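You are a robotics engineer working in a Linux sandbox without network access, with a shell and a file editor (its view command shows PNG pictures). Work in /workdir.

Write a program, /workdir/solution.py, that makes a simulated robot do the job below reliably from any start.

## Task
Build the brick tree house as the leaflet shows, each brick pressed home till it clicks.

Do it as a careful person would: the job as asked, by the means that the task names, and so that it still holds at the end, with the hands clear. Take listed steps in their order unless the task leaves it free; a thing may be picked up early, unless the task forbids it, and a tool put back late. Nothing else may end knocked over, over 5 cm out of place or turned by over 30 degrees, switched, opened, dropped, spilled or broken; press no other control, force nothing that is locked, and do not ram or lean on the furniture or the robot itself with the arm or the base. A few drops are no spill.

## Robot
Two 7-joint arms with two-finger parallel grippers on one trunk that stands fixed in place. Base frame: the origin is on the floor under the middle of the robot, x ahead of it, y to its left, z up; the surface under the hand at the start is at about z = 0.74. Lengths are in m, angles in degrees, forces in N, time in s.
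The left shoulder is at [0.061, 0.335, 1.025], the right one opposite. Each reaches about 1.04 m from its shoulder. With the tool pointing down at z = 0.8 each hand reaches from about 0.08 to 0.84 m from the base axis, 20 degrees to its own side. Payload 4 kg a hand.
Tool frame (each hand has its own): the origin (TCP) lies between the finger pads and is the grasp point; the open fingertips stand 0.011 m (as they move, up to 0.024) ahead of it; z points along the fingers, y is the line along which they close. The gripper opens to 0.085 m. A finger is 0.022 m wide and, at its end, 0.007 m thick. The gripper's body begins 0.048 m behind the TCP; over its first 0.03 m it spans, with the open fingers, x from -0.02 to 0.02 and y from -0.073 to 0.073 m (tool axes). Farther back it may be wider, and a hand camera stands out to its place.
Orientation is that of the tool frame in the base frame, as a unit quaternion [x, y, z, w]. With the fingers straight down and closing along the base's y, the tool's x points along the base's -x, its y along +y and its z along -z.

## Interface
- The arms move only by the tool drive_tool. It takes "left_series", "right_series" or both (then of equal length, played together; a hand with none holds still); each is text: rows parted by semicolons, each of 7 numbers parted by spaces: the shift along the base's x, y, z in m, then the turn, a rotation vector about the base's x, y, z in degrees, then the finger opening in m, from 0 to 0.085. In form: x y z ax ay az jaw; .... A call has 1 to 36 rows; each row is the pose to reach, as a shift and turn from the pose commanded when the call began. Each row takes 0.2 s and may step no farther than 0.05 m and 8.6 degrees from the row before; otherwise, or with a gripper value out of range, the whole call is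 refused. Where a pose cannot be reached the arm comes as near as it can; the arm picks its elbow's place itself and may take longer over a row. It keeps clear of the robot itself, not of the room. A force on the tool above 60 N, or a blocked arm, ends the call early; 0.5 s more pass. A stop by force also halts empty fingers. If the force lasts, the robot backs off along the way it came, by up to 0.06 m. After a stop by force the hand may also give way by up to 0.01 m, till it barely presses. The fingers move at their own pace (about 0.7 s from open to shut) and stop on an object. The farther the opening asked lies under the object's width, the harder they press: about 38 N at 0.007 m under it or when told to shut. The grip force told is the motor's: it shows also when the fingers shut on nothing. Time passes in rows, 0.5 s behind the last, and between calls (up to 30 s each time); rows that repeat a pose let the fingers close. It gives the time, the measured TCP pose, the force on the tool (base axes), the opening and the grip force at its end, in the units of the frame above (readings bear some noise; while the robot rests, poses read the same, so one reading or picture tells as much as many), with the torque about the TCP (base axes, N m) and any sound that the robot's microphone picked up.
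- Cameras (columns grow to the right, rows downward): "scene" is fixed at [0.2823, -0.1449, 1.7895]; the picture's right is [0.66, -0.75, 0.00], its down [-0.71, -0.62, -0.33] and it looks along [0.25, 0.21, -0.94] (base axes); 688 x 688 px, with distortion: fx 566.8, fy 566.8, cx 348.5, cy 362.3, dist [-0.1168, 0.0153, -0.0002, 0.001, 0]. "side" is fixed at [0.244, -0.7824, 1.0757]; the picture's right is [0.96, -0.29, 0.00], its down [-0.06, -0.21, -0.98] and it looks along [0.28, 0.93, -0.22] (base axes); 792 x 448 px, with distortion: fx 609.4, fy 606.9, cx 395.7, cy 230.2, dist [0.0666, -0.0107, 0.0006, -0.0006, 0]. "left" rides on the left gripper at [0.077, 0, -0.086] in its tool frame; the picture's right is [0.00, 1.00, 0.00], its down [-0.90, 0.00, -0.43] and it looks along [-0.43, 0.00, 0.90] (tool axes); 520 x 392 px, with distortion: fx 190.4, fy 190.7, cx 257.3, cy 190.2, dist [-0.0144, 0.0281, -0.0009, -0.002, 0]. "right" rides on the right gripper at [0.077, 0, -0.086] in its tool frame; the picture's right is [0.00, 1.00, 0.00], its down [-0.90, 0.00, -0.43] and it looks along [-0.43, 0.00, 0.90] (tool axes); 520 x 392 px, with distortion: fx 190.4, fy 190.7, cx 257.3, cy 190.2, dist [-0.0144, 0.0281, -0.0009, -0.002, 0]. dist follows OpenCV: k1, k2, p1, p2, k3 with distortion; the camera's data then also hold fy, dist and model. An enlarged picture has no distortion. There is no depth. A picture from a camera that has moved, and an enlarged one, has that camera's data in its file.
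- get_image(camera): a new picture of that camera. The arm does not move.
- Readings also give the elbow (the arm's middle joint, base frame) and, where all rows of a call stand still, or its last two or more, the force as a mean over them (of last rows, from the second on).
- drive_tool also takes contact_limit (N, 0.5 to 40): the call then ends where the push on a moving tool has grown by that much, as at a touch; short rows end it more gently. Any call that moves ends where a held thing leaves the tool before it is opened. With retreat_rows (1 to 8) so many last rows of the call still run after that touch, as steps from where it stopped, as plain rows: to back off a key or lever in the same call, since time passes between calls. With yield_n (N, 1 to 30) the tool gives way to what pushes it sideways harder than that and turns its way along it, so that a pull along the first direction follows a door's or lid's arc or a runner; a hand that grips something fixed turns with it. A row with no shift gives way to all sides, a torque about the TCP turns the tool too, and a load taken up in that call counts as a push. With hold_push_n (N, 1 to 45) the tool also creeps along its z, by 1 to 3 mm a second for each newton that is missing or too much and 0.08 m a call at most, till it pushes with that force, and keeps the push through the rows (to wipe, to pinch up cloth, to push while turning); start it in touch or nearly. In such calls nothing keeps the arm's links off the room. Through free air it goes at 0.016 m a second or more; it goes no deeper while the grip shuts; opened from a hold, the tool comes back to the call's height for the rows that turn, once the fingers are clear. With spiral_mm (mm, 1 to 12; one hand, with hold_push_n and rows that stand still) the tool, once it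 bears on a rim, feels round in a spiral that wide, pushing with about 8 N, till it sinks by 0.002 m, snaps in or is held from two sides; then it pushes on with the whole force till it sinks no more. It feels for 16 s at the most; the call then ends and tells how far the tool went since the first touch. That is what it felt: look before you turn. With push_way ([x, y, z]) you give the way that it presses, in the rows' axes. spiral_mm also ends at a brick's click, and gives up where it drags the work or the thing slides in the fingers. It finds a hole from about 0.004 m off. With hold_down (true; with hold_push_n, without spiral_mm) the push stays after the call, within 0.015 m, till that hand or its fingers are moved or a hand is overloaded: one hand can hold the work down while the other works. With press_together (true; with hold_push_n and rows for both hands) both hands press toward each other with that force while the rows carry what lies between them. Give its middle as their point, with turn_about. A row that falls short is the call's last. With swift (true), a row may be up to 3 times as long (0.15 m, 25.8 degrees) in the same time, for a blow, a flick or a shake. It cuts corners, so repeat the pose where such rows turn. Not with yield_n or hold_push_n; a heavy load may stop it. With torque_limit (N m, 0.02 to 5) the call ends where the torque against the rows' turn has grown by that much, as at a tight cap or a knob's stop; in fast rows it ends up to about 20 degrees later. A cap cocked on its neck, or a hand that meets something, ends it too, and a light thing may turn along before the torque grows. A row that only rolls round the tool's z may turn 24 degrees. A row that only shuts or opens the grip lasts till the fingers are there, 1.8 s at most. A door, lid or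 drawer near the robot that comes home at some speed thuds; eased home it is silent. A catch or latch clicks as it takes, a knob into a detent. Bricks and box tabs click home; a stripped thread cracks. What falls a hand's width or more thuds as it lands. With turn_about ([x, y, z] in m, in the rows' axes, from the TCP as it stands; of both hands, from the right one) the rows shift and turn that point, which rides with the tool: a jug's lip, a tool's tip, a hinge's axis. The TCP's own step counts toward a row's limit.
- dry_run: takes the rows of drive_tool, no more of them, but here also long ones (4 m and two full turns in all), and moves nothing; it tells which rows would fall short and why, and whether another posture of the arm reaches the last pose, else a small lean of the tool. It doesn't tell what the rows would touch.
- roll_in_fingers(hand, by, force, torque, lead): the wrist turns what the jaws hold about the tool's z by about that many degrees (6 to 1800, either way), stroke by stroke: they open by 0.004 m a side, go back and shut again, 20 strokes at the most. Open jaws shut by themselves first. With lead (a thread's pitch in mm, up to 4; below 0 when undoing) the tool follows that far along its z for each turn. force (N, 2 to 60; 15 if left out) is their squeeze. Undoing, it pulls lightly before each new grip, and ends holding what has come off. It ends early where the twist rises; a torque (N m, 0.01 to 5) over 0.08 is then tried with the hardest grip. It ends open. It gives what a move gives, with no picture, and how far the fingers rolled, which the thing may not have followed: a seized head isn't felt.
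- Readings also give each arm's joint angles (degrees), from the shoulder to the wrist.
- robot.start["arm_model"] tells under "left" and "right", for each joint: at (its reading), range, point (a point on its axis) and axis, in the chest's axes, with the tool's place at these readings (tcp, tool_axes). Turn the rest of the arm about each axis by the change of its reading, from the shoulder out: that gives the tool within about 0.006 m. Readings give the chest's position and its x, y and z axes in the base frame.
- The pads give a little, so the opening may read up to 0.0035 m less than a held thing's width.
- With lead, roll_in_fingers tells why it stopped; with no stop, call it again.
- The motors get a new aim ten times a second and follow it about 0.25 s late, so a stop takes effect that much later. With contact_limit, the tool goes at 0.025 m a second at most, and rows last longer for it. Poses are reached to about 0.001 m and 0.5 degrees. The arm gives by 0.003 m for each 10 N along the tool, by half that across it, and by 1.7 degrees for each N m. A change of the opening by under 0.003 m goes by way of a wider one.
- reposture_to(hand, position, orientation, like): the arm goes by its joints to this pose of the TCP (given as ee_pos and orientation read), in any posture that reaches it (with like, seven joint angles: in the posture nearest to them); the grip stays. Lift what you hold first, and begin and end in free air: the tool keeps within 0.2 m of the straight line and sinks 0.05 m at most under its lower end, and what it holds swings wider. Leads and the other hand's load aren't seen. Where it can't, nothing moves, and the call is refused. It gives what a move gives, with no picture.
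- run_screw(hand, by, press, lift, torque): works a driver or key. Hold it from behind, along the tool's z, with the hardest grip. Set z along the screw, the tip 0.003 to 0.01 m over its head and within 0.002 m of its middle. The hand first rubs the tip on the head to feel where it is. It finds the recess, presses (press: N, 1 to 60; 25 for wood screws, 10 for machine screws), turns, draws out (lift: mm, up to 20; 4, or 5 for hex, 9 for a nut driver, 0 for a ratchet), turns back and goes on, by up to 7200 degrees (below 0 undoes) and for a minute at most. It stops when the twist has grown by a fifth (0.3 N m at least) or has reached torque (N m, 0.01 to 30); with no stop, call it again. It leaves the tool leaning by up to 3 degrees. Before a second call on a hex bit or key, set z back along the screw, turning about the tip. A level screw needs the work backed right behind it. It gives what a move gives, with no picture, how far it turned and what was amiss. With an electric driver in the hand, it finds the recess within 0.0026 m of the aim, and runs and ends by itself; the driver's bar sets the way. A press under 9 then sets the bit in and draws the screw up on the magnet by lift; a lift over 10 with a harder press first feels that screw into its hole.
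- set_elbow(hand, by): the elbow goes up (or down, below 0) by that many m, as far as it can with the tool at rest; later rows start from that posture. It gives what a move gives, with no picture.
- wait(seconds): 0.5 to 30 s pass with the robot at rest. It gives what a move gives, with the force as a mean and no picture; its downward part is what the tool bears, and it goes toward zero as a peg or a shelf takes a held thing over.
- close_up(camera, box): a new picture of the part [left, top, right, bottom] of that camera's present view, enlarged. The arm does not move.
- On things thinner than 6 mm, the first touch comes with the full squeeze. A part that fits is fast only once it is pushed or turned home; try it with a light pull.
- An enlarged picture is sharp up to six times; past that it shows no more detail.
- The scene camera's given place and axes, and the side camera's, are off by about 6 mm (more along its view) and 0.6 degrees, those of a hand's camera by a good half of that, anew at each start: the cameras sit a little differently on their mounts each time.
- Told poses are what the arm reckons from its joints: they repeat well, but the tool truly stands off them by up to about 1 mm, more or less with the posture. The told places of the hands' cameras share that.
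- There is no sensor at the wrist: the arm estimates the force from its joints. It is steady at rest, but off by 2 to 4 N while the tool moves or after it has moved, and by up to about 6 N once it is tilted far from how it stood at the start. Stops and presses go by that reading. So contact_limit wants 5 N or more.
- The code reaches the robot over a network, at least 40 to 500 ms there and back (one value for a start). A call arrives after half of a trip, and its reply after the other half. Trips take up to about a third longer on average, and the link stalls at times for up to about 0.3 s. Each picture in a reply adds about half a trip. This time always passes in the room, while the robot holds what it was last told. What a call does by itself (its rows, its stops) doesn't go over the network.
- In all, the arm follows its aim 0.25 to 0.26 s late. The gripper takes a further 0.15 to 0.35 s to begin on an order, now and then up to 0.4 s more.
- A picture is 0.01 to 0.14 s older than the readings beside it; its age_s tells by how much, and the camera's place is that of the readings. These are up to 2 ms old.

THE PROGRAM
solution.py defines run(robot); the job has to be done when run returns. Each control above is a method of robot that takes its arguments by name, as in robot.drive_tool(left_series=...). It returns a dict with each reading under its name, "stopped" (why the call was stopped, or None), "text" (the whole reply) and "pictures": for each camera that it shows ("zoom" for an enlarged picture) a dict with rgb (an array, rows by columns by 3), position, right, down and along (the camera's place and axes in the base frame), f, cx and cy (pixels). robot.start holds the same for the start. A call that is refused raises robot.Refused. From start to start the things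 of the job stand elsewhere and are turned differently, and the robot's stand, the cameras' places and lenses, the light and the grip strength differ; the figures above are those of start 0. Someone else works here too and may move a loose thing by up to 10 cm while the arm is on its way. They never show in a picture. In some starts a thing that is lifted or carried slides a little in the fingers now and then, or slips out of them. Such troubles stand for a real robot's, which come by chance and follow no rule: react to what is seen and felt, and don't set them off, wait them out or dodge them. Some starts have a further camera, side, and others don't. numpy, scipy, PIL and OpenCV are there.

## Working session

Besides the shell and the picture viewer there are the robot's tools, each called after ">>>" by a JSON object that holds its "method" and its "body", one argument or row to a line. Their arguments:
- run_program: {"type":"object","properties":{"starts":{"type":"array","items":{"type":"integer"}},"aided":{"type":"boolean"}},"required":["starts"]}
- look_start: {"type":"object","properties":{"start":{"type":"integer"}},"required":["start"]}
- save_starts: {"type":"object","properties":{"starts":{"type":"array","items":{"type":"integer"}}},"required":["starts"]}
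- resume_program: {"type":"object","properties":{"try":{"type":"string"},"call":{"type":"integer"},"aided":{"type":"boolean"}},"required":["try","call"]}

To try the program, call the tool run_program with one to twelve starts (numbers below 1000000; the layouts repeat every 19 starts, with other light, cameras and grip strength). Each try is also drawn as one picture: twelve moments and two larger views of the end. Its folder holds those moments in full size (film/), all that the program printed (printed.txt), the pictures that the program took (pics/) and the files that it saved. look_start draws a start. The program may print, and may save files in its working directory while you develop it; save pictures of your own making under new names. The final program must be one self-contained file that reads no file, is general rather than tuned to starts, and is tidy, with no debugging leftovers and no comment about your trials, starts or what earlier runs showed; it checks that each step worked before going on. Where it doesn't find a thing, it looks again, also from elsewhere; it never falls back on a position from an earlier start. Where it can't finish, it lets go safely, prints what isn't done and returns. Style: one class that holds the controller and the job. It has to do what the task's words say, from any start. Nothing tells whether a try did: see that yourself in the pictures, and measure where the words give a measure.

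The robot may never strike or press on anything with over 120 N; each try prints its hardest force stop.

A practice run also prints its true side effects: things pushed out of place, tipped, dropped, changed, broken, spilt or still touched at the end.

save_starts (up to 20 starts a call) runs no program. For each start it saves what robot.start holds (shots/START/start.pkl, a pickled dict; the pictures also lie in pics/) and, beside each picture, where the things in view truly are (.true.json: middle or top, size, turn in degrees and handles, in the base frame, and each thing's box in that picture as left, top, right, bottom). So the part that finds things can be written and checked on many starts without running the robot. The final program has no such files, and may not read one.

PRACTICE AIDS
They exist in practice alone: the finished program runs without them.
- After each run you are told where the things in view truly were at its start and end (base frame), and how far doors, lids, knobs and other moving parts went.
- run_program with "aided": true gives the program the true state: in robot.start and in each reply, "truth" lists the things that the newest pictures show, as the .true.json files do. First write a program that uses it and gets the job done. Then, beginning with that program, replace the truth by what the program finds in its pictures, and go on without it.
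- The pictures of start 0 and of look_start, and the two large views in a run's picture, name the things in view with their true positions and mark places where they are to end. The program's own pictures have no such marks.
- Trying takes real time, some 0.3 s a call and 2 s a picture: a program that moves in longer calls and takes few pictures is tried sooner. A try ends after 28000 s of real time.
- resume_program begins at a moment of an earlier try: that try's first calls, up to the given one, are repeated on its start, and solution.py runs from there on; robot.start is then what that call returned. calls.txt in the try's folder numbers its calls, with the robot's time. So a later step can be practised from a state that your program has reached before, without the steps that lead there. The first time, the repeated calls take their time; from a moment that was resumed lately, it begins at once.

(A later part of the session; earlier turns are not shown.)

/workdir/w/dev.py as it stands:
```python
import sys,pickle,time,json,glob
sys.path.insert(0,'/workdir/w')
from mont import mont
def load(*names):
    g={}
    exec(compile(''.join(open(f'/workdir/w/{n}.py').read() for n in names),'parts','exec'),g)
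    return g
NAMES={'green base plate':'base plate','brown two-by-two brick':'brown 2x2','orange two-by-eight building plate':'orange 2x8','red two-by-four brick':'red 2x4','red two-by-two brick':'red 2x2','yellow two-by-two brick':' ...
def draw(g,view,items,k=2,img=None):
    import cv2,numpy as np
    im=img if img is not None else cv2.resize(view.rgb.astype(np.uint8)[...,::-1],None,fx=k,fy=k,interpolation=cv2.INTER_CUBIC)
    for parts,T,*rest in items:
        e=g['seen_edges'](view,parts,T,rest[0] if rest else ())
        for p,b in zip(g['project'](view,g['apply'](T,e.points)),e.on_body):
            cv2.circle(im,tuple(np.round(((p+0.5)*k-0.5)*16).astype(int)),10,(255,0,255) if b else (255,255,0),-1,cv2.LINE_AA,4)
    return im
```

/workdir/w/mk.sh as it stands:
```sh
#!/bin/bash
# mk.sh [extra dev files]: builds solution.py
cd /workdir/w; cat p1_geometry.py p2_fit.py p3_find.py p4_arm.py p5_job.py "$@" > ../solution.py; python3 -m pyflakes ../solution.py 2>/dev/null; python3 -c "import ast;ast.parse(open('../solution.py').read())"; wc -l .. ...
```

```bash
cd /workdir/w; sed -n 1,430p p5_job.py
```

```text
# ---------------------------------------------------------------- the controller and the job

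HOVER = 0.030
LEAD_IN = 0.0033  # a part that has found its studs rests so far above its place till it is pressed
MAX_TROUBLES = 8
PATIENCE = 3000  # s after which the job is given up
SWERVE = 0.22  # an arm that presses down gives way outward by this share of what it gives upward
SEARCH_SPOTS = [(0.57, 0.01), (0.74, 0.01), (0.74, -0.24), (0.57, -0.24),
                (0.57, 0.26), (0.74, 0.26), (0.74, 0.51), (0.57, 0.51)]


class TreeHouseBuilder:
    """Drives the arms, keeps a map of the parts and builds the leaflet's model part by part.

    A step that goes wrong raises RuntimeError; the job then frees the hand and looks again.
    """

    def __init__(self, robot):
        self.robot, self.readings = robot, robot.start
        self.lens = {hand: robot.start["pictures"][hand] for hand in SIDES}
        self.mount = {hand: inverse(self.tool(hand)) @ camera_of(self.lens[hand]) for hand in SIDES}
        self.offset = {hand: np.zeros(3) for hand in SIDES}
        self.aim = {hand: self.tool(hand) for hand in SIDES}
        self.jaw = dict.fromkeys(SIDES, WIDE)
        self.hand = None
        self.goal = None
        self.avoid = []
        self.held = None
        self.board = None
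        self.plate = None
        self.loose = []
        self.leads = []
        self.lane = np.zeros((0, 3))
        self.ready = False
        self.built = 0
        self.clicks = 0
        self.overlooked = 0

    # ------------------------------------------------------------ moving

    def tool(self, hand):
        return pose(self.readings[f"{hand}_ee_pos"], Rotation.from_quat(self.readings[f"{hand}_orientation"]).as_matrix())

    def series(self, path):
        """Some poses of the working hand, as the argument of drive_tool or dry_run."""
        aim, turn, rows = self.aim[self.hand], np.zeros(3), []
        for tool in path:
            short = turn_of(tool @ inverse(aim))
            ways = np.array([short, short - 360 * unit(short)])
            turn = ways[np.linalg.norm(ways - turn, axis=1).argmin()]
            rows.append((*(tool - aim)[:3, 3], *turn, self.jaw[self.hand]))
        return {f"{self.hand}_series": ";".join(" ".join(f"{value:.5f}" for value in row) for row in rows)}

    def drive(self, path, **options):
        """Send the working hand through some poses; gives the reason if it was stopped."""
        hand = self.hand
        for first in range(0, len(path), 22):
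            rows = path[first:first + 22]
            self.readings = self.robot.drive_tool(**self.series(rows), **options)
            stopped = self.readings["stopped"]
            self.clicks += "click" in self.readings.get("heard", "")
            self.aim[hand] = self.tool(hand) if stopped else rows[-1]
            if self.held and abs(self.readings[f"{hand}_grip_width"] - self.held.width) > 0.004:
                raise RuntimeError(f"the {self.held.kind} is not between the fingers")
            if stopped:
                return stopped
        return None

    def path_to(self, *goals, step=0.045):
        hand = self.hand
        return path_through(hand, [self.aim[hand], *goals], step, np.array(self.readings[f"{hand}_elbow"]))

    def move(self, *goals, step=0.045, **options):
        """Go through free air, and make up for it where the tool ends up off the last goal."""
        self.goal = goals[-1]
        for _ in range(3):
            stopped = self.drive(self.path_to(*goals, step=step) + [goals[-1]], **options)
            if stopped and "left the tool" in stopped:
                continue
            if stopped:
                raise RuntimeError(f"the {self.hand} hand met something")
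            distance, angle = apart(self.tool(self.hand), goals[-1])
            if distance < 0.002 and angle < 1.2:
                return
            self.aim[self.hand], goals = self.tool(self.hand), goals[-1:]
        raise RuntimeError(f"the {self.hand} hand falls short")

    def set_jaw(self, opening):
        self.jaw[self.hand] = min(opening, WIDE)
        self.drive([self.aim[self.hand]])

    def rise(self, height):
        self.move(drawn_in(self.hand, shifted(self.aim[self.hand], height * UP)), step=0.02)

    def room(self, tool, obstacles):
        """The least gap between the working hand with its load and the things round it."""
        opening = self.held.width if self.held else self.jaw[self.hand]
        room, corners = gap(hand_boxes(opening), tool, obstacles), apply(tool, hand_corners(opening))
        if self.held:
            solid, frame = shape(self.held.kind), tool @ inverse(self.held.tool)
            room, corners = min(room, gap(solid.box[None], frame, obstacles)), np.r_[corners, apply(frame, solid.body)]
        if self.board is None:
            return room
        return min(room, corners[:, 2].min() - BOARD - 0.01, 0.03 - intrusion(self.board, corners))

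    def route(self, goal):
        """The way up, across and down to a pose, as low as the things on the way allow."""
        ends, obstacles, routes = (self.aim[self.hand], goal), self.obstacles(), []
        funnels = [(end, self.room(end, obstacles)) for end in ends]

        def spare(tool):
            wanted = min(room + np.dot(apart(tool, end), (0.4, 0.0005)) for end, room in funnels)
            return self.room(tool, obstacles) - min(wanted, 0.022)

        for height in (0, *np.arange(BOARD + 0.08, BOARD + 0.27, 0.03)):
            goals = [drawn_in(self.hand, shifted(end, (height - end[2, 3]) * UP))
                     for end in ends if end[2, 3] < height] + [goal]
            routes.append((min(spare(tool) for tool in self.path_to(*goals, step=0.02)), goals))
            if routes[-1][0] > -0.002:
                break
        return max(routes, key=lambda route: round(route[0], 3))[1]

    def arrives(self, goals):
        """Whether the arm, as it stands, would get to the last of some poses."""
        path = self.path_to(*goals)
        path = path[::-1][::1 + len(path) // 37][::-1]
        return f" {len(path)} (row" not in self.robot.dry_run(**self.series(path))["text"]

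    def unwind(self):
        """Lift the hand and take the arm to its rest by its joints, in a posture like its first."""
        hand, rest = self.hand, rest_pose(self.hand)
        self.drive(self.path_to(drawn_in(hand, shifted(self.aim[hand], (rest - self.aim[hand])[2, 3] * UP))))
        self.readings = self.robot.reposture_to(hand=hand, position=rest[:3, 3].tolist(),
                                                orientation=Rotation.from_matrix(rest[:3, :3]).as_quat().tolist(),
                                                like=self.robot.start[f"{hand}_joint angles"])
        self.aim[hand] = self.tool(hand)

    def travel(self, goal):
        """Go to a pose round the things in the way."""
        self.goal, goals = goal, self.route(goal)
        if not self.arrives(goals):
            self.unwind()
            goals = self.route(goal)
            if not self.arrives(goals):
                raise RuntimeError(f"the {self.hand} hand wouldn't get there")
        self.move(*goals)

    def effort(self, hand, tool):
        """The cost of a tool pose: the arm's strain, and more where this step has been tried in vain."""
        return strain(hand, tool) + 2 * sum(side == hand and np.less(apart(tool, goal), (0.06, 25)).all()
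                                            for side, goal in self.avoid)

    def park(self):
        """Take the working hand off to its own side."""
        if self.hand:
            self.travel(rest_pose(self.hand))
        self.hand = None

    def use(self, hand):
        if hand != self.hand:
            self.park()
            self.hand = hand

    # ------------------------------------------------------------ looking

    def structure(self):
        if self.plate is None:
            return []
        return [placed(kind, self.plate.pose @ place) for kind, place in assembly(self.built)]

    def in_hand(self):
        return [placed(self.held.kind, self.tool(self.hand) @ inverse(self.held.tool))] if self.held else []

    def forget(self, part):
        self.loose = [other for other in self.loose if other is not part]

    def obstacles(self, but=None):
        return skin_of(self.structure() + [part for part in self.loose if part is not but])

    def picture(self, point, span):
        """An enlarged picture from the working hand that shows so many m round a point."""
        hand, lens = self.hand, self.lens[self.hand]
        local = apply(inverse(self.tool(hand) @ self.mount[hand]), point)
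        size = np.array(lens["rgb"].shape[1::-1])
        half = size / 2 / np.clip(size[1] * local[2] / lens["f"] / span, 1.05, 6)
        middle = np.clip(lens["f"] * local[:2] / local[2] + (lens["cx"], lens["cy"]), half, size - half)
        reply = self.robot.close_up(camera=hand, box=np.r_[middle - half, middle + half].round(1).tolist())
        return make_view(reply["pictures"]["zoom"], self.offset[hand], self.tool(hand),
                         round(self.readings[f"{hand}_grip_width"], 3))

    def look_at(self, point, span, yaw=None, hand=None):
        """Bring a camera over a point, the higher the more it is to show, and take a picture."""
        point = np.asarray(point, float)
        nearest = min(SIDES, key=lambda side: range_of(side, point) - 0.06 * (side == self.hand))
        self.use(self.hand if self.held else hand or nearest)
        if not self.held:
            self.jaw[self.hand] = WIDE
        yaw = posture(self.hand, self.aim[self.hand]).yaw if yaw is None else yaw
        obstacles = self.obstacles()
        for farther in (0, 0.04, 0.08):
            distance = span + farther
            for stance in stances(self.hand, point, yaw):
                tool = stance @ pose((0.06 - 0.3 * distance, 0, 0.086 - distance) if span < 0.2 else
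                                     (-0.037, 0, 0.106 - distance))
                if self.effort(self.hand, tool) < 2 and self.room(tool, obstacles) > 0.02:
                    self.travel(tool)
                    return self.picture(point, span)
        raise RuntimeError("no camera gets near enough")

    def grounded(self, view, part):
        """Slide a part along the line of sight till it rests on the table or the board beneath it."""
        outline = apply(part.pose, shape(part.kind).outline)
        foot = centre_of(part) if lies_flat(part) else outline[outline[:, 2].argmin()]
        drop = outline[:, 2].min() - ground_under(self.board, foot)
        if abs(drop) < 0.011 and not (self.plate and part.kind != "base plate" and over(foot, self.plate, 0.004)):
            ray = centre_of(part) - view.camera[:3, 3]
            part.pose = shifted(part.pose, -drop * ray / ray[2])
        return part

    def in_play(self, point):
        """Whether a part can lie there: on or near the board, but not on the leaflet that stands behind it."""
        x, y, _ = apply(inverse(self.board), point)
        return inside_board(self.board, point) > -0.12 and (y < -0.05 or x < BOARD_HALF[0] + 0.02)

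    def absorb(self, view):
        """Bring the map of loose parts up to date with a picture; gives the parts seen whole in it."""
        structure, view.model = self.structure() + self.in_hand(), area_of(view, self.structure())
        blockers = solids_of(part for part in structure if part.kind != "base plate")
        found, patches = recognise(view, structure)
        for part in list(self.loose):
            others = blockers + solids_of(other for other in self.loose if other is not part)
            if share_seen(view, part.kind, part.pose, others) > 0.9:
                found.append(levelled(view, sighting(view, part.kind, part.pose, others, 0.006), others))
                part.merit -= 0.05
                if part.merit < 0.4 or share_coloured(view, part) < 0.4:
                    self.forget(part)
        fresh = []
        for part in sorted(found, key=lambda part: -part.merit - (part.kind == "base plate")):
            rivals = fresh + [other for other in self.loose if other.kind != part.kind and other.merit > part.merit]
            afloat = lowest(part.kind, part.pose) > BOARD + 0.02
            if (part.merit > 0.5 + 0.12 * afloat and part.seen > 0.9 and self.in_play(centre_of(part))
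                    and not any(same_place(part, other) for other in rivals)):
                fresh.append(self.grounded(view, part))
        self.loose = [part for part in self.loose if not any(same_place(part, other) for other in fresh)] + fresh
        for part in fresh:
            if part.kind == "base plate":
                self.forget(part)
                self.plate = self.plate or part
        if self.plate:
            self.loose = [part for part in self.loose if not over(centre_of(part), self.plate, 0.004)
                          or lowest(part.kind, part.pose) > centre_of(self.plate)[2]]
        self.leads += [patch for patch in patches if 0.0003 < patch.area < 0.03 and self.in_play(patch.place)]
        return [part for part in self.loose if any(part is other for other in fresh)]

    def note_lost(self, kind, place):
        """Have the next search begin at the place where a part went missing."""
        self.leads.append(SimpleNamespace(colour=shape(kind).colour, area=np.inf, place=np.r_[place[:2], BOARD]))

    def missing(self):
        """The kinds of the parts still to be built in that the map doesn't hold."""
        wanted = Counter(kind for kind, *_ in LEAFLET[self.built:]) - Counter(part.kind for part in self.loose)
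        return ["base plate"] * (self.plate is None) + list(wanted.elements())

    def survey(self):
        """Look over the whole work area, to find the board and the parts."""
        views = [self.look_at((*spot, BOARD), 0.32, 0, "left" if spot[1] > 0.1 else "right") for spot in SEARCH_SPOTS]
        strength, board = find_board(views)
        if strength < 30:
            raise RuntimeError("the building board is not in sight")
        self.board = board
        for view in views:
            self.absorb(view)

    def search_model(self, side):
        """Look at one side of the model for the missing parts, which may have fallen onto it."""
        across, top = side * self.plate.pose[:3, 1], skin_of(self.structure())[:, 2].max()
        view = self.look_at((*self.plate.pose[:2, 3], (top + BOARD) / 2), 0.199,
                            np.degrees(np.arctan2(across[1], across[0])))
        self.absorb(view)
        for kind in set(self.missing()):
            part = fallen_onto(view, kind, self.fit_plate(view, self.plate.pose).pose, self.built)
            if part and part.merit > 0.5:
                self.loose.append(part)

    def take_stock(self):
        """Search while parts are missing: where one was lost or its colour seen, on the model, then all round."""
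        spots = [(apply(self.board, (x, y, 0)), yaw) for x, y, yaw in
                 product((-0.22, -0.04, 0.14), (-0.48, -0.24, 0, 0.24, 0.48), (100, -100))]
        origin, visited = self.tool(self.hand or "left")[:3, 3], []
        sides = [1, -1] * any(lead.area == np.inf and over(lead.place, self.plate, 0.1) for lead in self.leads)
        while len(self.missing()) > self.overlooked or self.stuck():
            colours = {shape(kind).colour for kind in self.missing()}
            leads = [lead for lead in self.leads if lead.colour in colours
                     and not any(length(lead.place - other) < 0.03 for other in visited)
                     and (lead.area == np.inf or not any(over(lead.place, part, 0.015) for part in self.loose))]
            if leads and len(visited) < 16:
                lead = max(leads, key=lambda lead: (inside_board(self.board, lead.place) > -0.04, lead.area))
                visited.append(lead.place)
                self.absorb(self.look_at(lead.place, 0.32 if lead.area > 0.005 else 0.19, 70 * (-1) ** len(visited)))
            elif sides:
                self.search_model(sides.pop())
            elif spots:
                spots.sort(key=lambda spot: (spot[1], -length(spot[0] - origin)))
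                spot, yaw = spots.pop()
                self.absorb(self.look_at(spot, 0.32, yaw))
            elif self.stuck():
                raise LookupError(f"not found: {', '.join(self.missing())}")
            else:
                self.overlooked = len(self.missing())
        self.leads = []

    def stuck(self):
        return self.plate is None or not any(part.kind == LEAFLET[self.built][0] for part in self.loose)

    def inspect(self, part, hand, yaw):
        """Look closely at a part; gives it as it lies now, or None where it has gone."""
        before = None
        for turn in (0, 110, -110):
            span = 0.11 + 2 * shape(part.kind).half[0] * 0.75 + 0.03 * (turn != 0)
            fresh = self.absorb(self.look_at(centre_of(part), min(span, 0.199), yaw + turn, hand))
            near = [other for other in fresh if other.kind == part.kind and length(centre_of(other) - centre_of(part)) < 0.03]
            if near:
                part = max(near, key=lambda other: other.merit)
                confirmed = before is not None and angle_between(before[:3, 2], part.pose[:3, 2]) < 12
                if confirmed or part.merit > 0.6 and part.pose[2, 2] > 0.85:
                    return part
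                before = part.pose
            elif not any(other is part for other in self.loose):
                break
        else:
            if before is not None:
                return part
        self.forget(part)
        return self.note_lost(part.kind, centre_of(part))

    def calibrate(self, hand):
        """Measure how far a hand's camera sits off its told place, from three looks at one flat part."""
        flat = [part for part in self.loose if part.pose[2, 2] > 0.999 and inside_board(self.board, centre_of(part)) > 0.01]
        for part in sorted(flat, key=lambda part: abs(range_of(hand, centre_of(part)) - 0.52))[:5]:
            way = centre_of(part) - shoulder(hand)
            rows, seen = [np.c_[0.02 * np.eye(3), np.zeros((3, 2))]], [np.zeros(3)]
            for turn in (-110, 0, 110):
                view = self.look_at(centre_of(part), 0.16, np.degrees(np.arctan2(way[1], way[0])) + turn, hand)
                found = sighting(view, part.kind, part.pose, (), 0.014, (0.3, 0.3, 8))
                if found.merit > 0.5:
                    rows.append(np.c_[view.camera[:3, :3], -np.eye(3)[:, :2]])
                    seen.append((BOARD + shape(part.kind).half[2]) * UP - centre_of(found) + centre_of(part) * (1, 1, 0))
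            rows, seen = np.concatenate(rows), np.concatenate(seen)
            solution = np.linalg.lstsq(rows, seen, rcond=None)[0]
            if len(seen) == 12 and np.abs(rows @ solution - seen).max() < 0.002:
                self.offset[hand] = self.offset[hand] + solution[:3]
                return

    def fit_plate(self, view, frame, things=(), tilt=0.3):
        """Fit the base plate with all that is built on it. Its studs also match a row off, so try the next rows."""
        def best_of(starts):
            return max((fit(view, assembly(self.built), start, (0.004, 0.004, 0.003, tilt, tilt, 3), COARSE + FINE[-2:],
                            solids_of([*things, *self.loose]), search) for start, search in starts),
                       key=lambda found: found.score)

        best = best_of([(frame, 0.0), (frame, 0.006)])
        for _ in range(4):
            if best.rim > 0.7:
                break
            hopped = best_of([(best.pose @ pose(PITCH * np.array([x, y, 0])), 0.004)
                              for x, y in ((1, 0), (-1, 0), (0, 1), (0, -1))])
            if hopped.score < best.score + 0.02:
                break
            best = hopped
        return best

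    def find_plate(self):
        """Look for the base plate round its last place, and measure it afresh."""
        point, hand = centre_of(self.plate), self.hand or "left"
        for turn, span in ((0, 0.30), (90, 0.42), (-90, 0.30), (180, 0.42)):
            view = self.look_at(point, span, posture(hand, self.aim[hand]).yaw + turn)
            evidence = evidence_for(view, "green", view.hidden | area_of(view, self.loose + self.in_hand()))
            for _ in range(3):
                guesses = [frame for *_, frame in outline_guesses(view, "base plate", evidence, project(view, point))]
                point = apply(guesses[0], shape("base plate").centre)
            starts = [self.plate.pose] + [frame @ pose(turn=(0, 0, half)) for frame in guesses[:3] for half in (0, 180)]
            best = max((self.fit_plate(view, frame, self.in_hand(), 3) for frame in starts),
                       key=lambda found: found.score - apart(found.pose, self.plate.pose)[1] / 9000)
            if min(best.rim, best.score) > 0.45 and share_seen(view, "base plate", best.pose, ()) > 0.9:
                self.plate = self.grounded(view, placed("base plate", best.pose))
                self.loose = [part for part in self.loose if not sunk_into(part, self.structure())]
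                return
        raise RuntimeError("the base plate is not in sight")

    # ------------------------------------------------------------ planning

    def fit_hand(self, hand, tool, width, obstacles):
        """The opening with which a hand fits round a part, and a cost; None where it doesn't fit."""
        cost = self.effort(hand, tool)
        if cost == np.inf:
            return None
        for play in (0.008, 0.004):
            opening = min(width + 2 * play, WIDE)
            corners = apply(tool, np.r_[hand_corners(width), hand_corners(opening)])
            room = min(gap(hand_boxes(jaw), tool, obstacles) for jaw in (width, opening))
            if room > 0.002 and (corners[:, 2] - ground_under(self.board, corners)).min() > 0.0004:
                cost += 100 * intrusion(self.board, corners) + 0.003 / room + (play < 0.008)
                return SimpleNamespace(opening=opening, cost=cost)
        return None

    def seat_for(self, hand, step, grip, plate):
        """The easiest tool pose that puts a gripped part into its place in the model, with a cost."""
        found = []
        for turn in range(0, 360, shape(LEAFLET[step][0]).period):
            tool = plate @ slot(step) @ pose(turn=(0, 0, turn)) @ grip.tool
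            if abs(tool[:3, 1] @ plate[:3, 1]) > 0.9:
                cost = max(self.effort(hand, tool), strain(hand, shifted(tool, HOVER * UP)))
                found.append(SimpleNamespace(tool=tool, cost=cost))
        return min((seat for seat in found if seat.cost < np.inf), key=lambda seat: seat.cost, default=None)

    def builders(self, plate, spare=0.0):
        """The hands that reach all of the model with the tool upright, were the base plate at this pose."""
        trunks = apply(plate, [slot(0)[:3, 3], slot(1)[:3, 3]])
        return [hand for hand in SIDES if np.all(np.abs(range_of(hand, trunks) - 0.525) < 0.15 - spare)]

    def borne(self, plate, spare=0.0):
        """Whether the base plate would lie firm under the pressing."""
        strip = apply(plate, box_corners((-0.068 - spare, -0.028 - spare, 0), (0.068 + spare, 0.028 + spare, 0)))
        ground = ground_under(self.board, strip)
        return bool(np.ptp(ground) == 0 and np.ptp(strip[:, 2]) < 0.004 and (strip[:, 2] - ground).max() < 0.008)

    def in_lane(self, shift):
        """The loose parts that the base plate would run into when shifted so."""
```

```bash
cd /workdir/w; sed -n 431,850p p5_job.py
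```

```text
        way = np.linspace(0.015 * unit(shift), shift, 12) @ self.plate.pose[:3, :3]
        half = shape("base plate").half + (0.008, 0.008, 1)
        return [part for part in self.loose
                if (np.abs(apply(inverse(self.plate.pose), skin_of([part])[::5]) - way[:, None]) < half).all(2).any()]

    def plate_shift(self):
        """The shift that takes the base plate to a place fit to build on; None where it lies well."""
        frame = self.plate.pose
        if self.borne(frame) and self.builders(frame):
            return None
        yaw, options = np.degrees(np.arctan2(frame[1, 0], frame[0, 0])), []
        for x, y in product(np.arange(-0.15, 0.1, 0.015), np.arange(-0.36, 0.37, 0.02)):
            site = pose(apply(self.board, (x, y, 0)), (0, 0, yaw))
            hands, shift = self.builders(site, 0.025), (site - frame)[:3, 3] * (1, 1, 0)
            if hands and self.borne(site, 0.022) and length(shift) > 0.02:
                options.append((length(shift) + 0.15 * (2 - len(hands)), shift))
        return cheapest(options, lambda shift: SimpleNamespace(shift=shift, cost=0.12 * len(self.in_lane(shift)))).shift

    def grip_cost(self, hand, part, grip):
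        lean = angle_between(part.pose[:3, :3] @ grip.tool[:3, 2], -UP)
        return grip.cost + (lean / 30) ** 2 + 0.2 * (hand != self.hand) if lean < 61 else np.inf

    def plan_seating(self, part, obstacles=None):
        """The best way to take a part and put it straight into the model, or None."""
        built, obstacles = skin_of(self.structure()), self.obstacles(part) if obstacles is None else obstacles

        def complete(hand, grip):
            take = self.fit_hand(hand, part.pose @ grip.tool, grip.width, obstacles)
            seat = take and self.seat_for(hand, self.built, grip, self.plate.pose)
            if seat and gap(hand_boxes(grip.width), seat.tool, built) > 0.0015:
                return SimpleNamespace(part=part, hand=hand, grip=grip, opening=take.opening, put=None,
                                       cost=take.cost + seat.cost)
            return None

        options = [(self.grip_cost(hand, part, grip) + 30 * (1 + grip.tool[2, 2]), hand, grip)
                   for hand in SIDES for grip in grips(part.kind) if grip.seats]
        return cheapest([option for option in options if option[0] < np.inf], complete)

    def free_sites(self, kind, start, hand, obstacles):
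        """Clear places on the board that this hand and one that builds both reach, the best first."""
        sites = apply(self.board, [(x, y, 0) for x in np.arange(-0.14, 0.15, 0.02) for y in np.arange(-0.40, 0.41, 0.02)])
        things = np.r_[obstacles, self.lane][::3]
        room = (cdist(sites[:, :2], things[:, :2]) - 0.8 * (things[:, 2] - BOARD - 0.03).clip(0)).min(1)
        room = np.minimum(room, inside_board(self.board, sites) + 0.02) - length(shape(kind).half)
        builders = self.builders(self.plate.pose) or list(SIDES)
        reach = np.maximum(range_of(hand, sites), np.min([range_of(side, sites) for side in builders], 0))
        cost = 60 * (0.035 - room).clip(0) + 30 * (reach - 0.65).clip(0) + np.linalg.norm(sites - start, axis=1)
        return [sites[index] for index in cost.argsort()[:24:3] if room[index] > 0.004]

    def plan_putting(self, kind, hand, grip, resting, sites, obstacles, ready):
        """A pose at one of some sites to set a gripped part down in, resting in a given way; or None.

        With ready it must be possible to take the part from there straight into the model. A part
        that lies on its side is easiest to tip up with its studs across the arm's way.
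        """
        solid = shape(kind)
        resting = shifted(resting, -apply(resting, solid.centre) * (1, 1, 0) - lowest(kind, resting) * UP)
        tool = resting @ grip.tool
        if apply(tool, hand_corners(grip.width))[:, 2].min() < 0.0004:
            return None
        for rank, site in enumerate(sites):
            plans = []
            for yaw in range(0, 360, 20):
                frame = pose(site, (0, 0, yaw)) @ resting
                put = self.fit_hand(hand, frame @ grip.tool, grip.width, obstacles)
                if put:
                    endwise = abs(frame[:3, 2] @ unit((site - shoulder(hand)) * (1, 1, 0)) + 0.15)
                    turn = apart(frame @ grip.tool, self.aim[hand])[1]
                    plans.append(SimpleNamespace(pose=frame, opening=put.opening,
                                                 cost=put.cost + 2 * endwise + turn / 500 + 0.1 * rank))
            for plan in sorted(plans, key=lambda plan: plan.cost)[:4]:
                if not ready or self.plan_seating(placed(kind, plan.pose), obstacles):
                    return plan
        return None

    def plan_moving(self, part, ready, ways=None):
        """The best way to take a part and set it down elsewhere, turned toward upright; or None."""
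        obstacles = self.obstacles(part)
        sites = {hand: self.free_sites(part.kind, centre_of(part), hand, obstacles) for hand in SIDES}

        def complete(hand, grip, resting, upright):
            take = self.fit_hand(hand, part.pose @ grip.tool, grip.width, obstacles)
            put = take and self.plan_putting(part.kind, hand, grip, resting, sites[hand], obstacles, ready and upright)
            return put and SimpleNamespace(part=part, hand=hand, grip=grip, opening=take.opening, put=put,
                                           cost=take.cost + put.cost)

        options = []
        for grip, (resting, regrasps) in product(grips(part.kind), ways or restings(part.kind)):
            across, ahead = resting[2, :3] @ grip.tool[:3, 1:3]
            if abs(across) < 0.1 and ahead < -0.49:
                lean = np.degrees(np.arccos(-ahead.clip(-1, 1)))
                options += [(self.grip_cost(hand, part, grip) + (lean / 30) ** 2 + 20 * regrasps,
                             hand, grip, resting, regrasps == 0) for hand in SIDES]
        return cheapest([option for option in options if option[0] < np.inf], complete)

    def plan_using(self, part):
        return self.plan_seating(part) or self.plan_moving(part, True) or self.plan_freeing(part)

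    def plan_clearing(self, part):
        return self.plan_moving(part, False) or self.plan_freeing(part)

    def plan_freeing(self, part):
        """A way to carry a part that can't be turned over where it lies into the open, just as it lies."""
        return self.plan_moving(part, False, [(pose(turn=part.pose[:3, :3]), 1)]) if part.pose[2, 2] < 0.9 else None

    def plan_dragging(self, part, shift):
        """A hand and its pose with the shut fingertips on a part, from which it can slide the part so."""
        solid, upward = shape(part.kind), np.abs(part.pose[2, :3]).argmax() == np.arange(3)
        half = np.diff(solid.box, axis=0)[0] / 2
        local = solid.skin - solid.box.mean(0)
        top = (local @ (upward * np.sign(part.pose[2, :3])) > half @ upward - 1e-6)
        spots = skin_of([part])[top & (upward | (np.abs(local) < np.maximum(half - 0.009, 0.004))).all(1)]
        cost = np.linalg.norm(spots - centre_of(part), axis=1) + 10 * (0.02 - inside_board(self.board, spots)).clip(0)
        others = self.structure()[1:] if part is self.plate else self.structure()
        obstacles = skin_of(others + [other for other in self.loose if other is not part])
        for spot in spots[cost.argsort()[::12]]:
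            for hand in sorted(SIDES, key=lambda side: max(range_of(side, np.array([spot, spot + shift])))):
                for stance in stances(hand, spot, 0):
                    tools = [shifted(stance @ pose((0, 0, -fingertip(0))), share * shift) for share in (0, 0.5, 1)]
                    if all(self.effort(hand, shifted(tool, lift * UP)) < 1 for tool in tools for lift in (0, 0.03)) and all(
                            gap(hand_boxes(0), tool, obstacles) > 0.004
                            and intrusion(self.board, apply(tool, hand_corners(0))) < 0.005 for tool in tools):
                        return hand, tools[0]
        raise RuntimeError(f"no hand gets at the {part.kind}")

    # ------------------------------------------------------------ handling

    def take(self, plan):
        """Grip a part as planned and lift it."""
        self.use(plan.hand)
        tool = plan.part.pose @ plan.grip.tool
        self.jaw[self.hand] = plan.opening
        self.travel(drawn_in(self.hand, tool @ pose((0, 0, -0.035))))
        if abs(self.readings[f"{self.hand}_grip_width"] - plan.opening) > 0.003:
            self.set_jaw(plan.opening)
        self.move(tool, contact_limit=8)
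        self.forget(plan.part)
        self.held = SimpleNamespace(kind=plan.part.kind, tool=plan.grip.tool, width=plan.grip.width)
        self.set_jaw(plan.grip.width - 0.009)
        self.rise(0.035)

    def release(self, opening):
        self.held = None
        self.set_jaw(opening)
        self.rise(0.035)

    def set_down(self, put):
        """Lower the held part onto the board and let go of it."""
        tool = put.pose @ self.held.tool
        self.travel(drawn_in(self.hand, shifted(tool, 0.03 * UP)))
        self.drive(self.path_to(tool, step=0.004), contact_limit=7)
        self.loose.append(placed(self.held.kind, put.pose))
        if put.pose[2, 2] < 0.9:
            self.avoid.append((self.hand, tool))
        self.release(put.opening)

    def drag(self, part, shift):
        """Press on a part with the shut fingers and slide it."""
        hand, tool = self.plan_dragging(part, shift)
        self.use(hand)
        self.jaw[hand] = 0
        self.travel(shifted(tool, 0.025 * UP))
        self.set_jaw(0)
        if self.drive(self.path_to(shifted(tool, -0.016 * UP), step=0.003), contact_limit=6):
            self.drive([self.aim[hand]] * 8 + self.path_to(shifted(self.aim[hand], shift), step=0.01),
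                       hold_push_n=8, push_way=[0, 0, -1])
            self.aim[hand] = self.tool(hand)
            part.pose = shifted(part.pose, (self.aim[hand] - tool)[:3, 3] * (1, 1, 0))
        self.rise(0.04)

    def fit_held(self, view):
        """Measure how the held part sits between the fingers; it may have slid or tipped there."""
        held, tool = self.held, self.tool(self.hand)
        axes = np.abs(held.tool[:3, :3])
        slack = (*axes @ (0.005, 0.002, 0.005), *axes @ (1, 8, 1))
        guesses = [(0, 0, 0.0), (0, 0, 0.003), (0.005, 0, 0.006), (-0.005, 0, 0.006), (0, 12, 0.007), (0, -12, 0.007)]
        best = max((fit(view, [(held.kind, np.eye(4))], tool @ pose((0, 0, slid), (0, pitch, 0)) @ inverse(held.tool),
                        slack, COARSE + FINE[-2:], solids_of(self.structure()), search) for slid, pitch, search in guesses),
                   key=lambda found: found.score - 10 * apart(found.pose, tool @ inverse(held.tool))[0])
        if best.score < 0.45:
            raise RuntimeError(f"the held {held.kind} can't be made out")
        held.tool = inverse(best.pose) @ tool
        return placed(held.kind, best.pose)

    def gauge(self):
        """Measure the held part and the model in one picture; None where the model can't be made out.

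        Gives the move that takes the part into its place, and how far it is beside and above its studs.
        """
        solid = shape(self.held.kind)
        view = self.picture(apply(self.tool(self.hand), (0.01, 0, 0.035)), 0.10 + solid.half[0])
        held = self.fit_held(view)
        plate = self.fit_plate(view, self.plate.pose, [held])
        if min(plate.rim, plate.score) < 0.45:
            return None
        self.plate.pose = plate.pose
        places = [plate.pose @ slot(self.built) @ pose(turn=(0, 0, turn)) for turn in range(0, 360, solid.period)]
        way = min(places, key=lambda place: apart(place, held.pose)[1]) @ inverse(held.pose)
        studs = apply(plate.pose, studs_under(self.built))
        gaps = (apply(inverse(way), studs) - studs) @ plate.pose[:3, :3]
        return SimpleNamespace(way=way, beside=np.linalg.norm(gaps[:, :2], axis=1).max(), above=gaps[:, 2])

    def align(self):
        """Hover over the held part's place till it is measured from there; gives the aim that seats it."""
        for _ in range(6):
            seat = self.seat_for(self.hand, self.built, self.held, self.plate.pose)
            if not seat or gap(hand_boxes(self.held.width), seat.tool, skin_of(self.structure())) < 0.0003:
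                raise RuntimeError(f"the {self.held.kind} has to be gripped anew")
            self.travel(shifted(seat.tool, HOVER * UP))
            found = self.gauge()
            if not found:
                self.find_plate()
            elif found.beside < 0.005 and length(turn_of(found.way)) < 3:
                return found.way @ self.aim[self.hand]
        raise RuntimeError(f"the {self.held.kind} can't be lined up")

    def bearing_down(self, seat, depth):
        """The aim that bears straight down on the studs, by so much past their tops."""
        outward = unit((seat[:3, 3] - shoulder(self.hand)) * (1, 1, 0))
        return shifted(seat, (STUD_HEIGHT - depth) * UP - SWERVE * max(depth, 0) * outward)

    def engage(self, seat):
        """Rest the held part lightly on its studs and shift it till it is in line; gives its aim then, or None.

        It comes down a little to the side on which no part of its layer stands yet.
        """
        hand, aside = self.hand, 0.002 * self.plate.pose[:3, 0]
        if self.drive(self.path_to(shifted(seat, aside + 0.025 * UP), shifted(seat, aside + 0.008 * UP), step=0.005),
                      contact_limit=8):
            return None
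        for tries_left in (3, 2, 1, 0):
            self.drive(self.path_to(self.bearing_down(seat, -0.002))
                       + [self.bearing_down(seat, depth) for depth in (-0.002, -0.001, 0, 0.001, 0.002, 0.003)])
            height, found = self.tool(hand)[2, 3], self.gauge()
            resting = height > self.aim[hand][2, 3] + 0.0007
            if not found or found.beside > 0.005 or length(turn_of(found.way)) > 5:
                return seat if resting and not found else None
            above = np.clip(found.above.mean(), LEAD_IN, STUD_HEIGHT if resting else 0.008)
            allowed = 0.002 if not tries_left else 0.001 if found.above.max() < LEAD_IN else 0.0006
            if resting and found.beside < allowed:
                return pose((*seat[:2, 3], height - above), seat[:3, :3])
            self.drive([shifted(self.aim[hand], (height + 0.003 - self.aim[hand][2, 3]) * UP)])
            seat = found.way @ seat
            seat[2, 3] = height - above
        return None

    def press(self, seat):
        """Bear down ever harder, with the tool kept level, till a click, a slip or ample force; then ease off."""
        hand, clicks, level, aim = self.hand, self.clicks, self.tool(self.hand), seat
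        for depth in np.arange(0.007, 0.05, 0.004):
            aim = pose(seat[:3, 3], (level @ inverse(self.tool(hand)) @ aim)[:3, :3])
            stopped = self.drive(self.path_to(self.bearing_down(aim, depth), step=0.002))
            sunk = (seat - self.tool(hand))[2, 3]
            if stopped or self.clicks > clicks or sunk > 0.004 or self.readings[f"{hand}_force"][2] > 40:
                break
        self.drive(self.path_to(shifted(seat, -(sunk + 0.002) * UP), step=0.008))
        return sunk

    def tamp(self):
        """Press the part of the present step home from above, with the shut fingers."""
        solid = shape(LEAFLET[self.built][0])
        top = apply(self.plate.pose @ slot(self.built), (*solid.studs.mean(0) / 2, solid.height + STUD_HEIGHT))
        tools = (stance @ pose((0, 0, -fingertip(0)))
                 for stance in stances(self.hand, top, posture(self.hand, self.aim[self.hand]).yaw))
        seat = next(tool for tool in tools if strain(self.hand, shifted(tool, 0.02 * UP)) < np.inf)
        self.set_jaw(0)
        self.travel(shifted(seat, 0.02 * UP))
        self.drive(self.path_to(self.bearing_down(seat, 0.002), step=0.003))
        self.press(seat)
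        self.rise(0.035)

    def proud(self):
        """Look how far the part of the present step stands above its place; None where it isn't seen there."""
        kind, place = LEAFLET[self.built][0], slot(self.built)
        for turn in (0, 120, -120):
            part = placed(kind, self.plate.pose @ place)
            self.loose.append(part)
            try:
                view = self.look_at(centre_of(part), 0.13 + shape(kind).half[0],
                                    posture(self.hand, self.aim[self.hand]).yaw + turn, self.hand)
                plate = self.fit_plate(view, self.plate.pose)
            finally:
                self.forget(part)
            home = plate.pose @ place
            found = max((fit(view, [(kind, np.eye(4))], shifted(home, height * UP), (0.004, 0.004, 0.004, 3, 3, 3),
                             COARSE[2:] + FINE[-2:], solids_of(self.structure())) for height in (0, 0.0035)),
                        key=lambda found: found.score)
            *beside, height = (inverse(home) @ found.pose)[:3, 3]
            if min(found.score, plate.score, plate.rim) > 0.45 and length(beside) < 0.002:
                self.plate.pose = plate.pose
                return height
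        return None

    def seat(self):
        """Put the held part into the model. Once pressed it is never lifted, for the model would come along."""
        kind, clicks = self.held.kind, self.clicks
        for _ in range(3):
            seat = self.engage(self.align())
            if seat is not None or self.clicks > clicks:
                break
            self.rise(HOVER)
        else:
            raise RuntimeError(f"the {kind} doesn't find its studs")
        if self.clicks == clicks and self.press(seat) < -0.002:
            self.drive([self.aim[self.hand]] * 2, hold_push_n=28, spiral_mm=2, push_way=[0, 0, -1])
            self.aim[self.hand] = self.tool(self.hand)
        self.release(self.held.width + 0.014)
        for tamps_left in (2, 1, 0):
            height, clicked = self.proud(), self.clicks > clicks
            flush = height is not None and height < (0.0027 if clicked else 0.0018)
            if clicked and (flush or height is None) or not tamps_left and (clicked or flush):
                self.built += 1
                return
            if height is None or not tamps_left:
                self.loose.append(placed(kind, shifted(self.plate.pose @ slot(self.built), STUD_HEIGHT * UP)))
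                raise RuntimeError(f"the {kind} doesn't stand in its place")
            self.tamp()

    def free_hand(self):
        """Set down what the working hand holds, or note where it was lost, and lift the hand clear."""
        if self.held and self.readings[f"{self.hand}_grip_width"] > self.jaw[self.hand] + 0.003:
            self.held.width = self.readings[f"{self.hand}_grip_width"]
            self.rise(0.035)
            obstacles = self.obstacles()
            sites = self.free_sites(self.held.kind, self.aim[self.hand][:3, 3], self.hand, obstacles)
            for resting, _ in restings(self.held.kind):
                put = self.plan_putting(self.held.kind, self.hand, self.held, resting, sites, obstacles, False)
                if put:
                    return self.set_down(put)
        if self.held:
            self.note_lost(self.held.kind, self.aim[self.hand][:3, 3])
        return self.release(self.held.width + 0.016 if self.held else self.jaw[self.hand])

    # ------------------------------------------------------------ the job

    def advance(self):
        """Do the next thing: clear the base plate's way, slide it, bring a part to hand or build it in."""
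        self.take_stock()
        shift, kind = self.plate_shift(), LEAFLET[self.built][0]
        strays = [part for part in self.loose if over(centre_of(part), self.plate, 0.004)]
        self.lane = np.zeros((0, 3))
        if shift is not None:
            strays += self.in_lane(shift)
            self.lane = np.concatenate([skin_of([self.plate]) + step for step in np.linspace(0, shift, 5)])
            if not strays:
                self.drag(self.plate, shift)
                return self.find_plate()
        parts = strays or [part for part in self.loose if part.kind == kind]
        planner = self.plan_using if shift is None and all(part.kind == kind for part in parts) else self.plan_clearing
        plans = [self.plan_seating(part) for part in parts if planner == self.plan_using]
        plans = list(filter(None, plans)) or list(islice(filter(None, map(planner, parts)), 1))
        plan = min(plans, key=lambda plan: plan.cost, default=None)
        part = plan.part if plan else parts[0]
        hand = plan.hand if plan else min(SIDES, key=lambda side: range_of(side, centre_of(part)))
        part = self.inspect(part, hand, posture(hand, part.pose @ plan.grip.tool).yaw if plan else 0)
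        plan = part and planner(part)
        if plan:
            self.take(plan)
            return self.set_down(plan.put) if plan.put else self.seat()
        if part:
            site = self.free_sites(part.kind, centre_of(part), hand, self.obstacles(part))[0]
            self.drag(part, (site - centre_of(part)) * (1, 1, 0))
        return None

    def persist(self, action, done):
        """Repeat an action till something is done; after a trouble, first free the hand."""
        troubles, shaken = 0, False
        for _ in range(30):
            try:
                if shaken and self.hand:
                    self.free_hand()
                shaken = False
                action()
            except (RuntimeError, self.robot.Refused) as trouble:
                print(f"Trying again: {trouble}.")
                self.avoid.append((self.hand, self.goal))
                troubles, shaken = troubles + 1, True
            if done() or troubles > MAX_TROUBLES or self.readings["clock"] > PATIENCE:
                break
        self.avoid = []
        if not done():
            raise LookupError("the next step doesn't succeed")

    def prepare(self):
        if self.board is None:
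            for hand in SIDES:
                self.use(hand)
            self.survey()
        for hand in SIDES:
            if not self.offset[hand].any():
                self.calibrate(hand)
        self.take_stock()
        self.find_plate()
        self.ready = True

    def build(self):
        self.persist(self.prepare, lambda: self.ready)
        for step in range(len(LEAFLET)):
            self.persist(self.advance, lambda: self.built > step)

    def run(self):
        try:
            self.build()
            print("The tree house is built: every part clicked home and was seen in its place.")
        except (RuntimeError, LookupError, self.robot.Refused) as trouble:
            print(f"Stopped: {trouble}. Not built in: {', '.join(kind for kind, *_ in LEAFLET[self.built:])}.")
            with suppress(RuntimeError, self.robot.Refused):
                self.free_hand()
        with suppress(RuntimeError, self.robot.Refused):
            self.park()


def run(robot):
    TreeHouseBuilder(robot).run()
```

```bash
cd /workdir/w; time timeout 400 python3 mock.py 0 3 10 | cut -c1-200 | tail -30; ./mk.sh trace.py
```

```text
The tree house is built: every part clicked home and was seen in its place.
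0 4s rows 1103 l0 l0 l0 r0 l0 r15 l7 l0 l0 l15 l0 l22 l7 r0 r0
The tree house is built: every part clicked home and was seen in its place.
3 7s rows 1146 l0 l0 l7 l8 l15 l15 l15 l0 l14 mv:l0(brown 2x2 20.7) mv:l45(brown 2x2 6.7) l0 l7 l0 l0 l0 l7
The tree house is built: every part clicked home and was seen in its place.
10 5s rows 1280 DRAG base plate [50. -5.] l0 l0 l0 l0 r8 l0 l0 l0 r7 r15 l0 l7 DRAG green 2x6 [-118.  171.] l0 r8 l8
1815 ../solution.py
real	0m17.407s
user	0m17.044s
sys	0m0.178s
```

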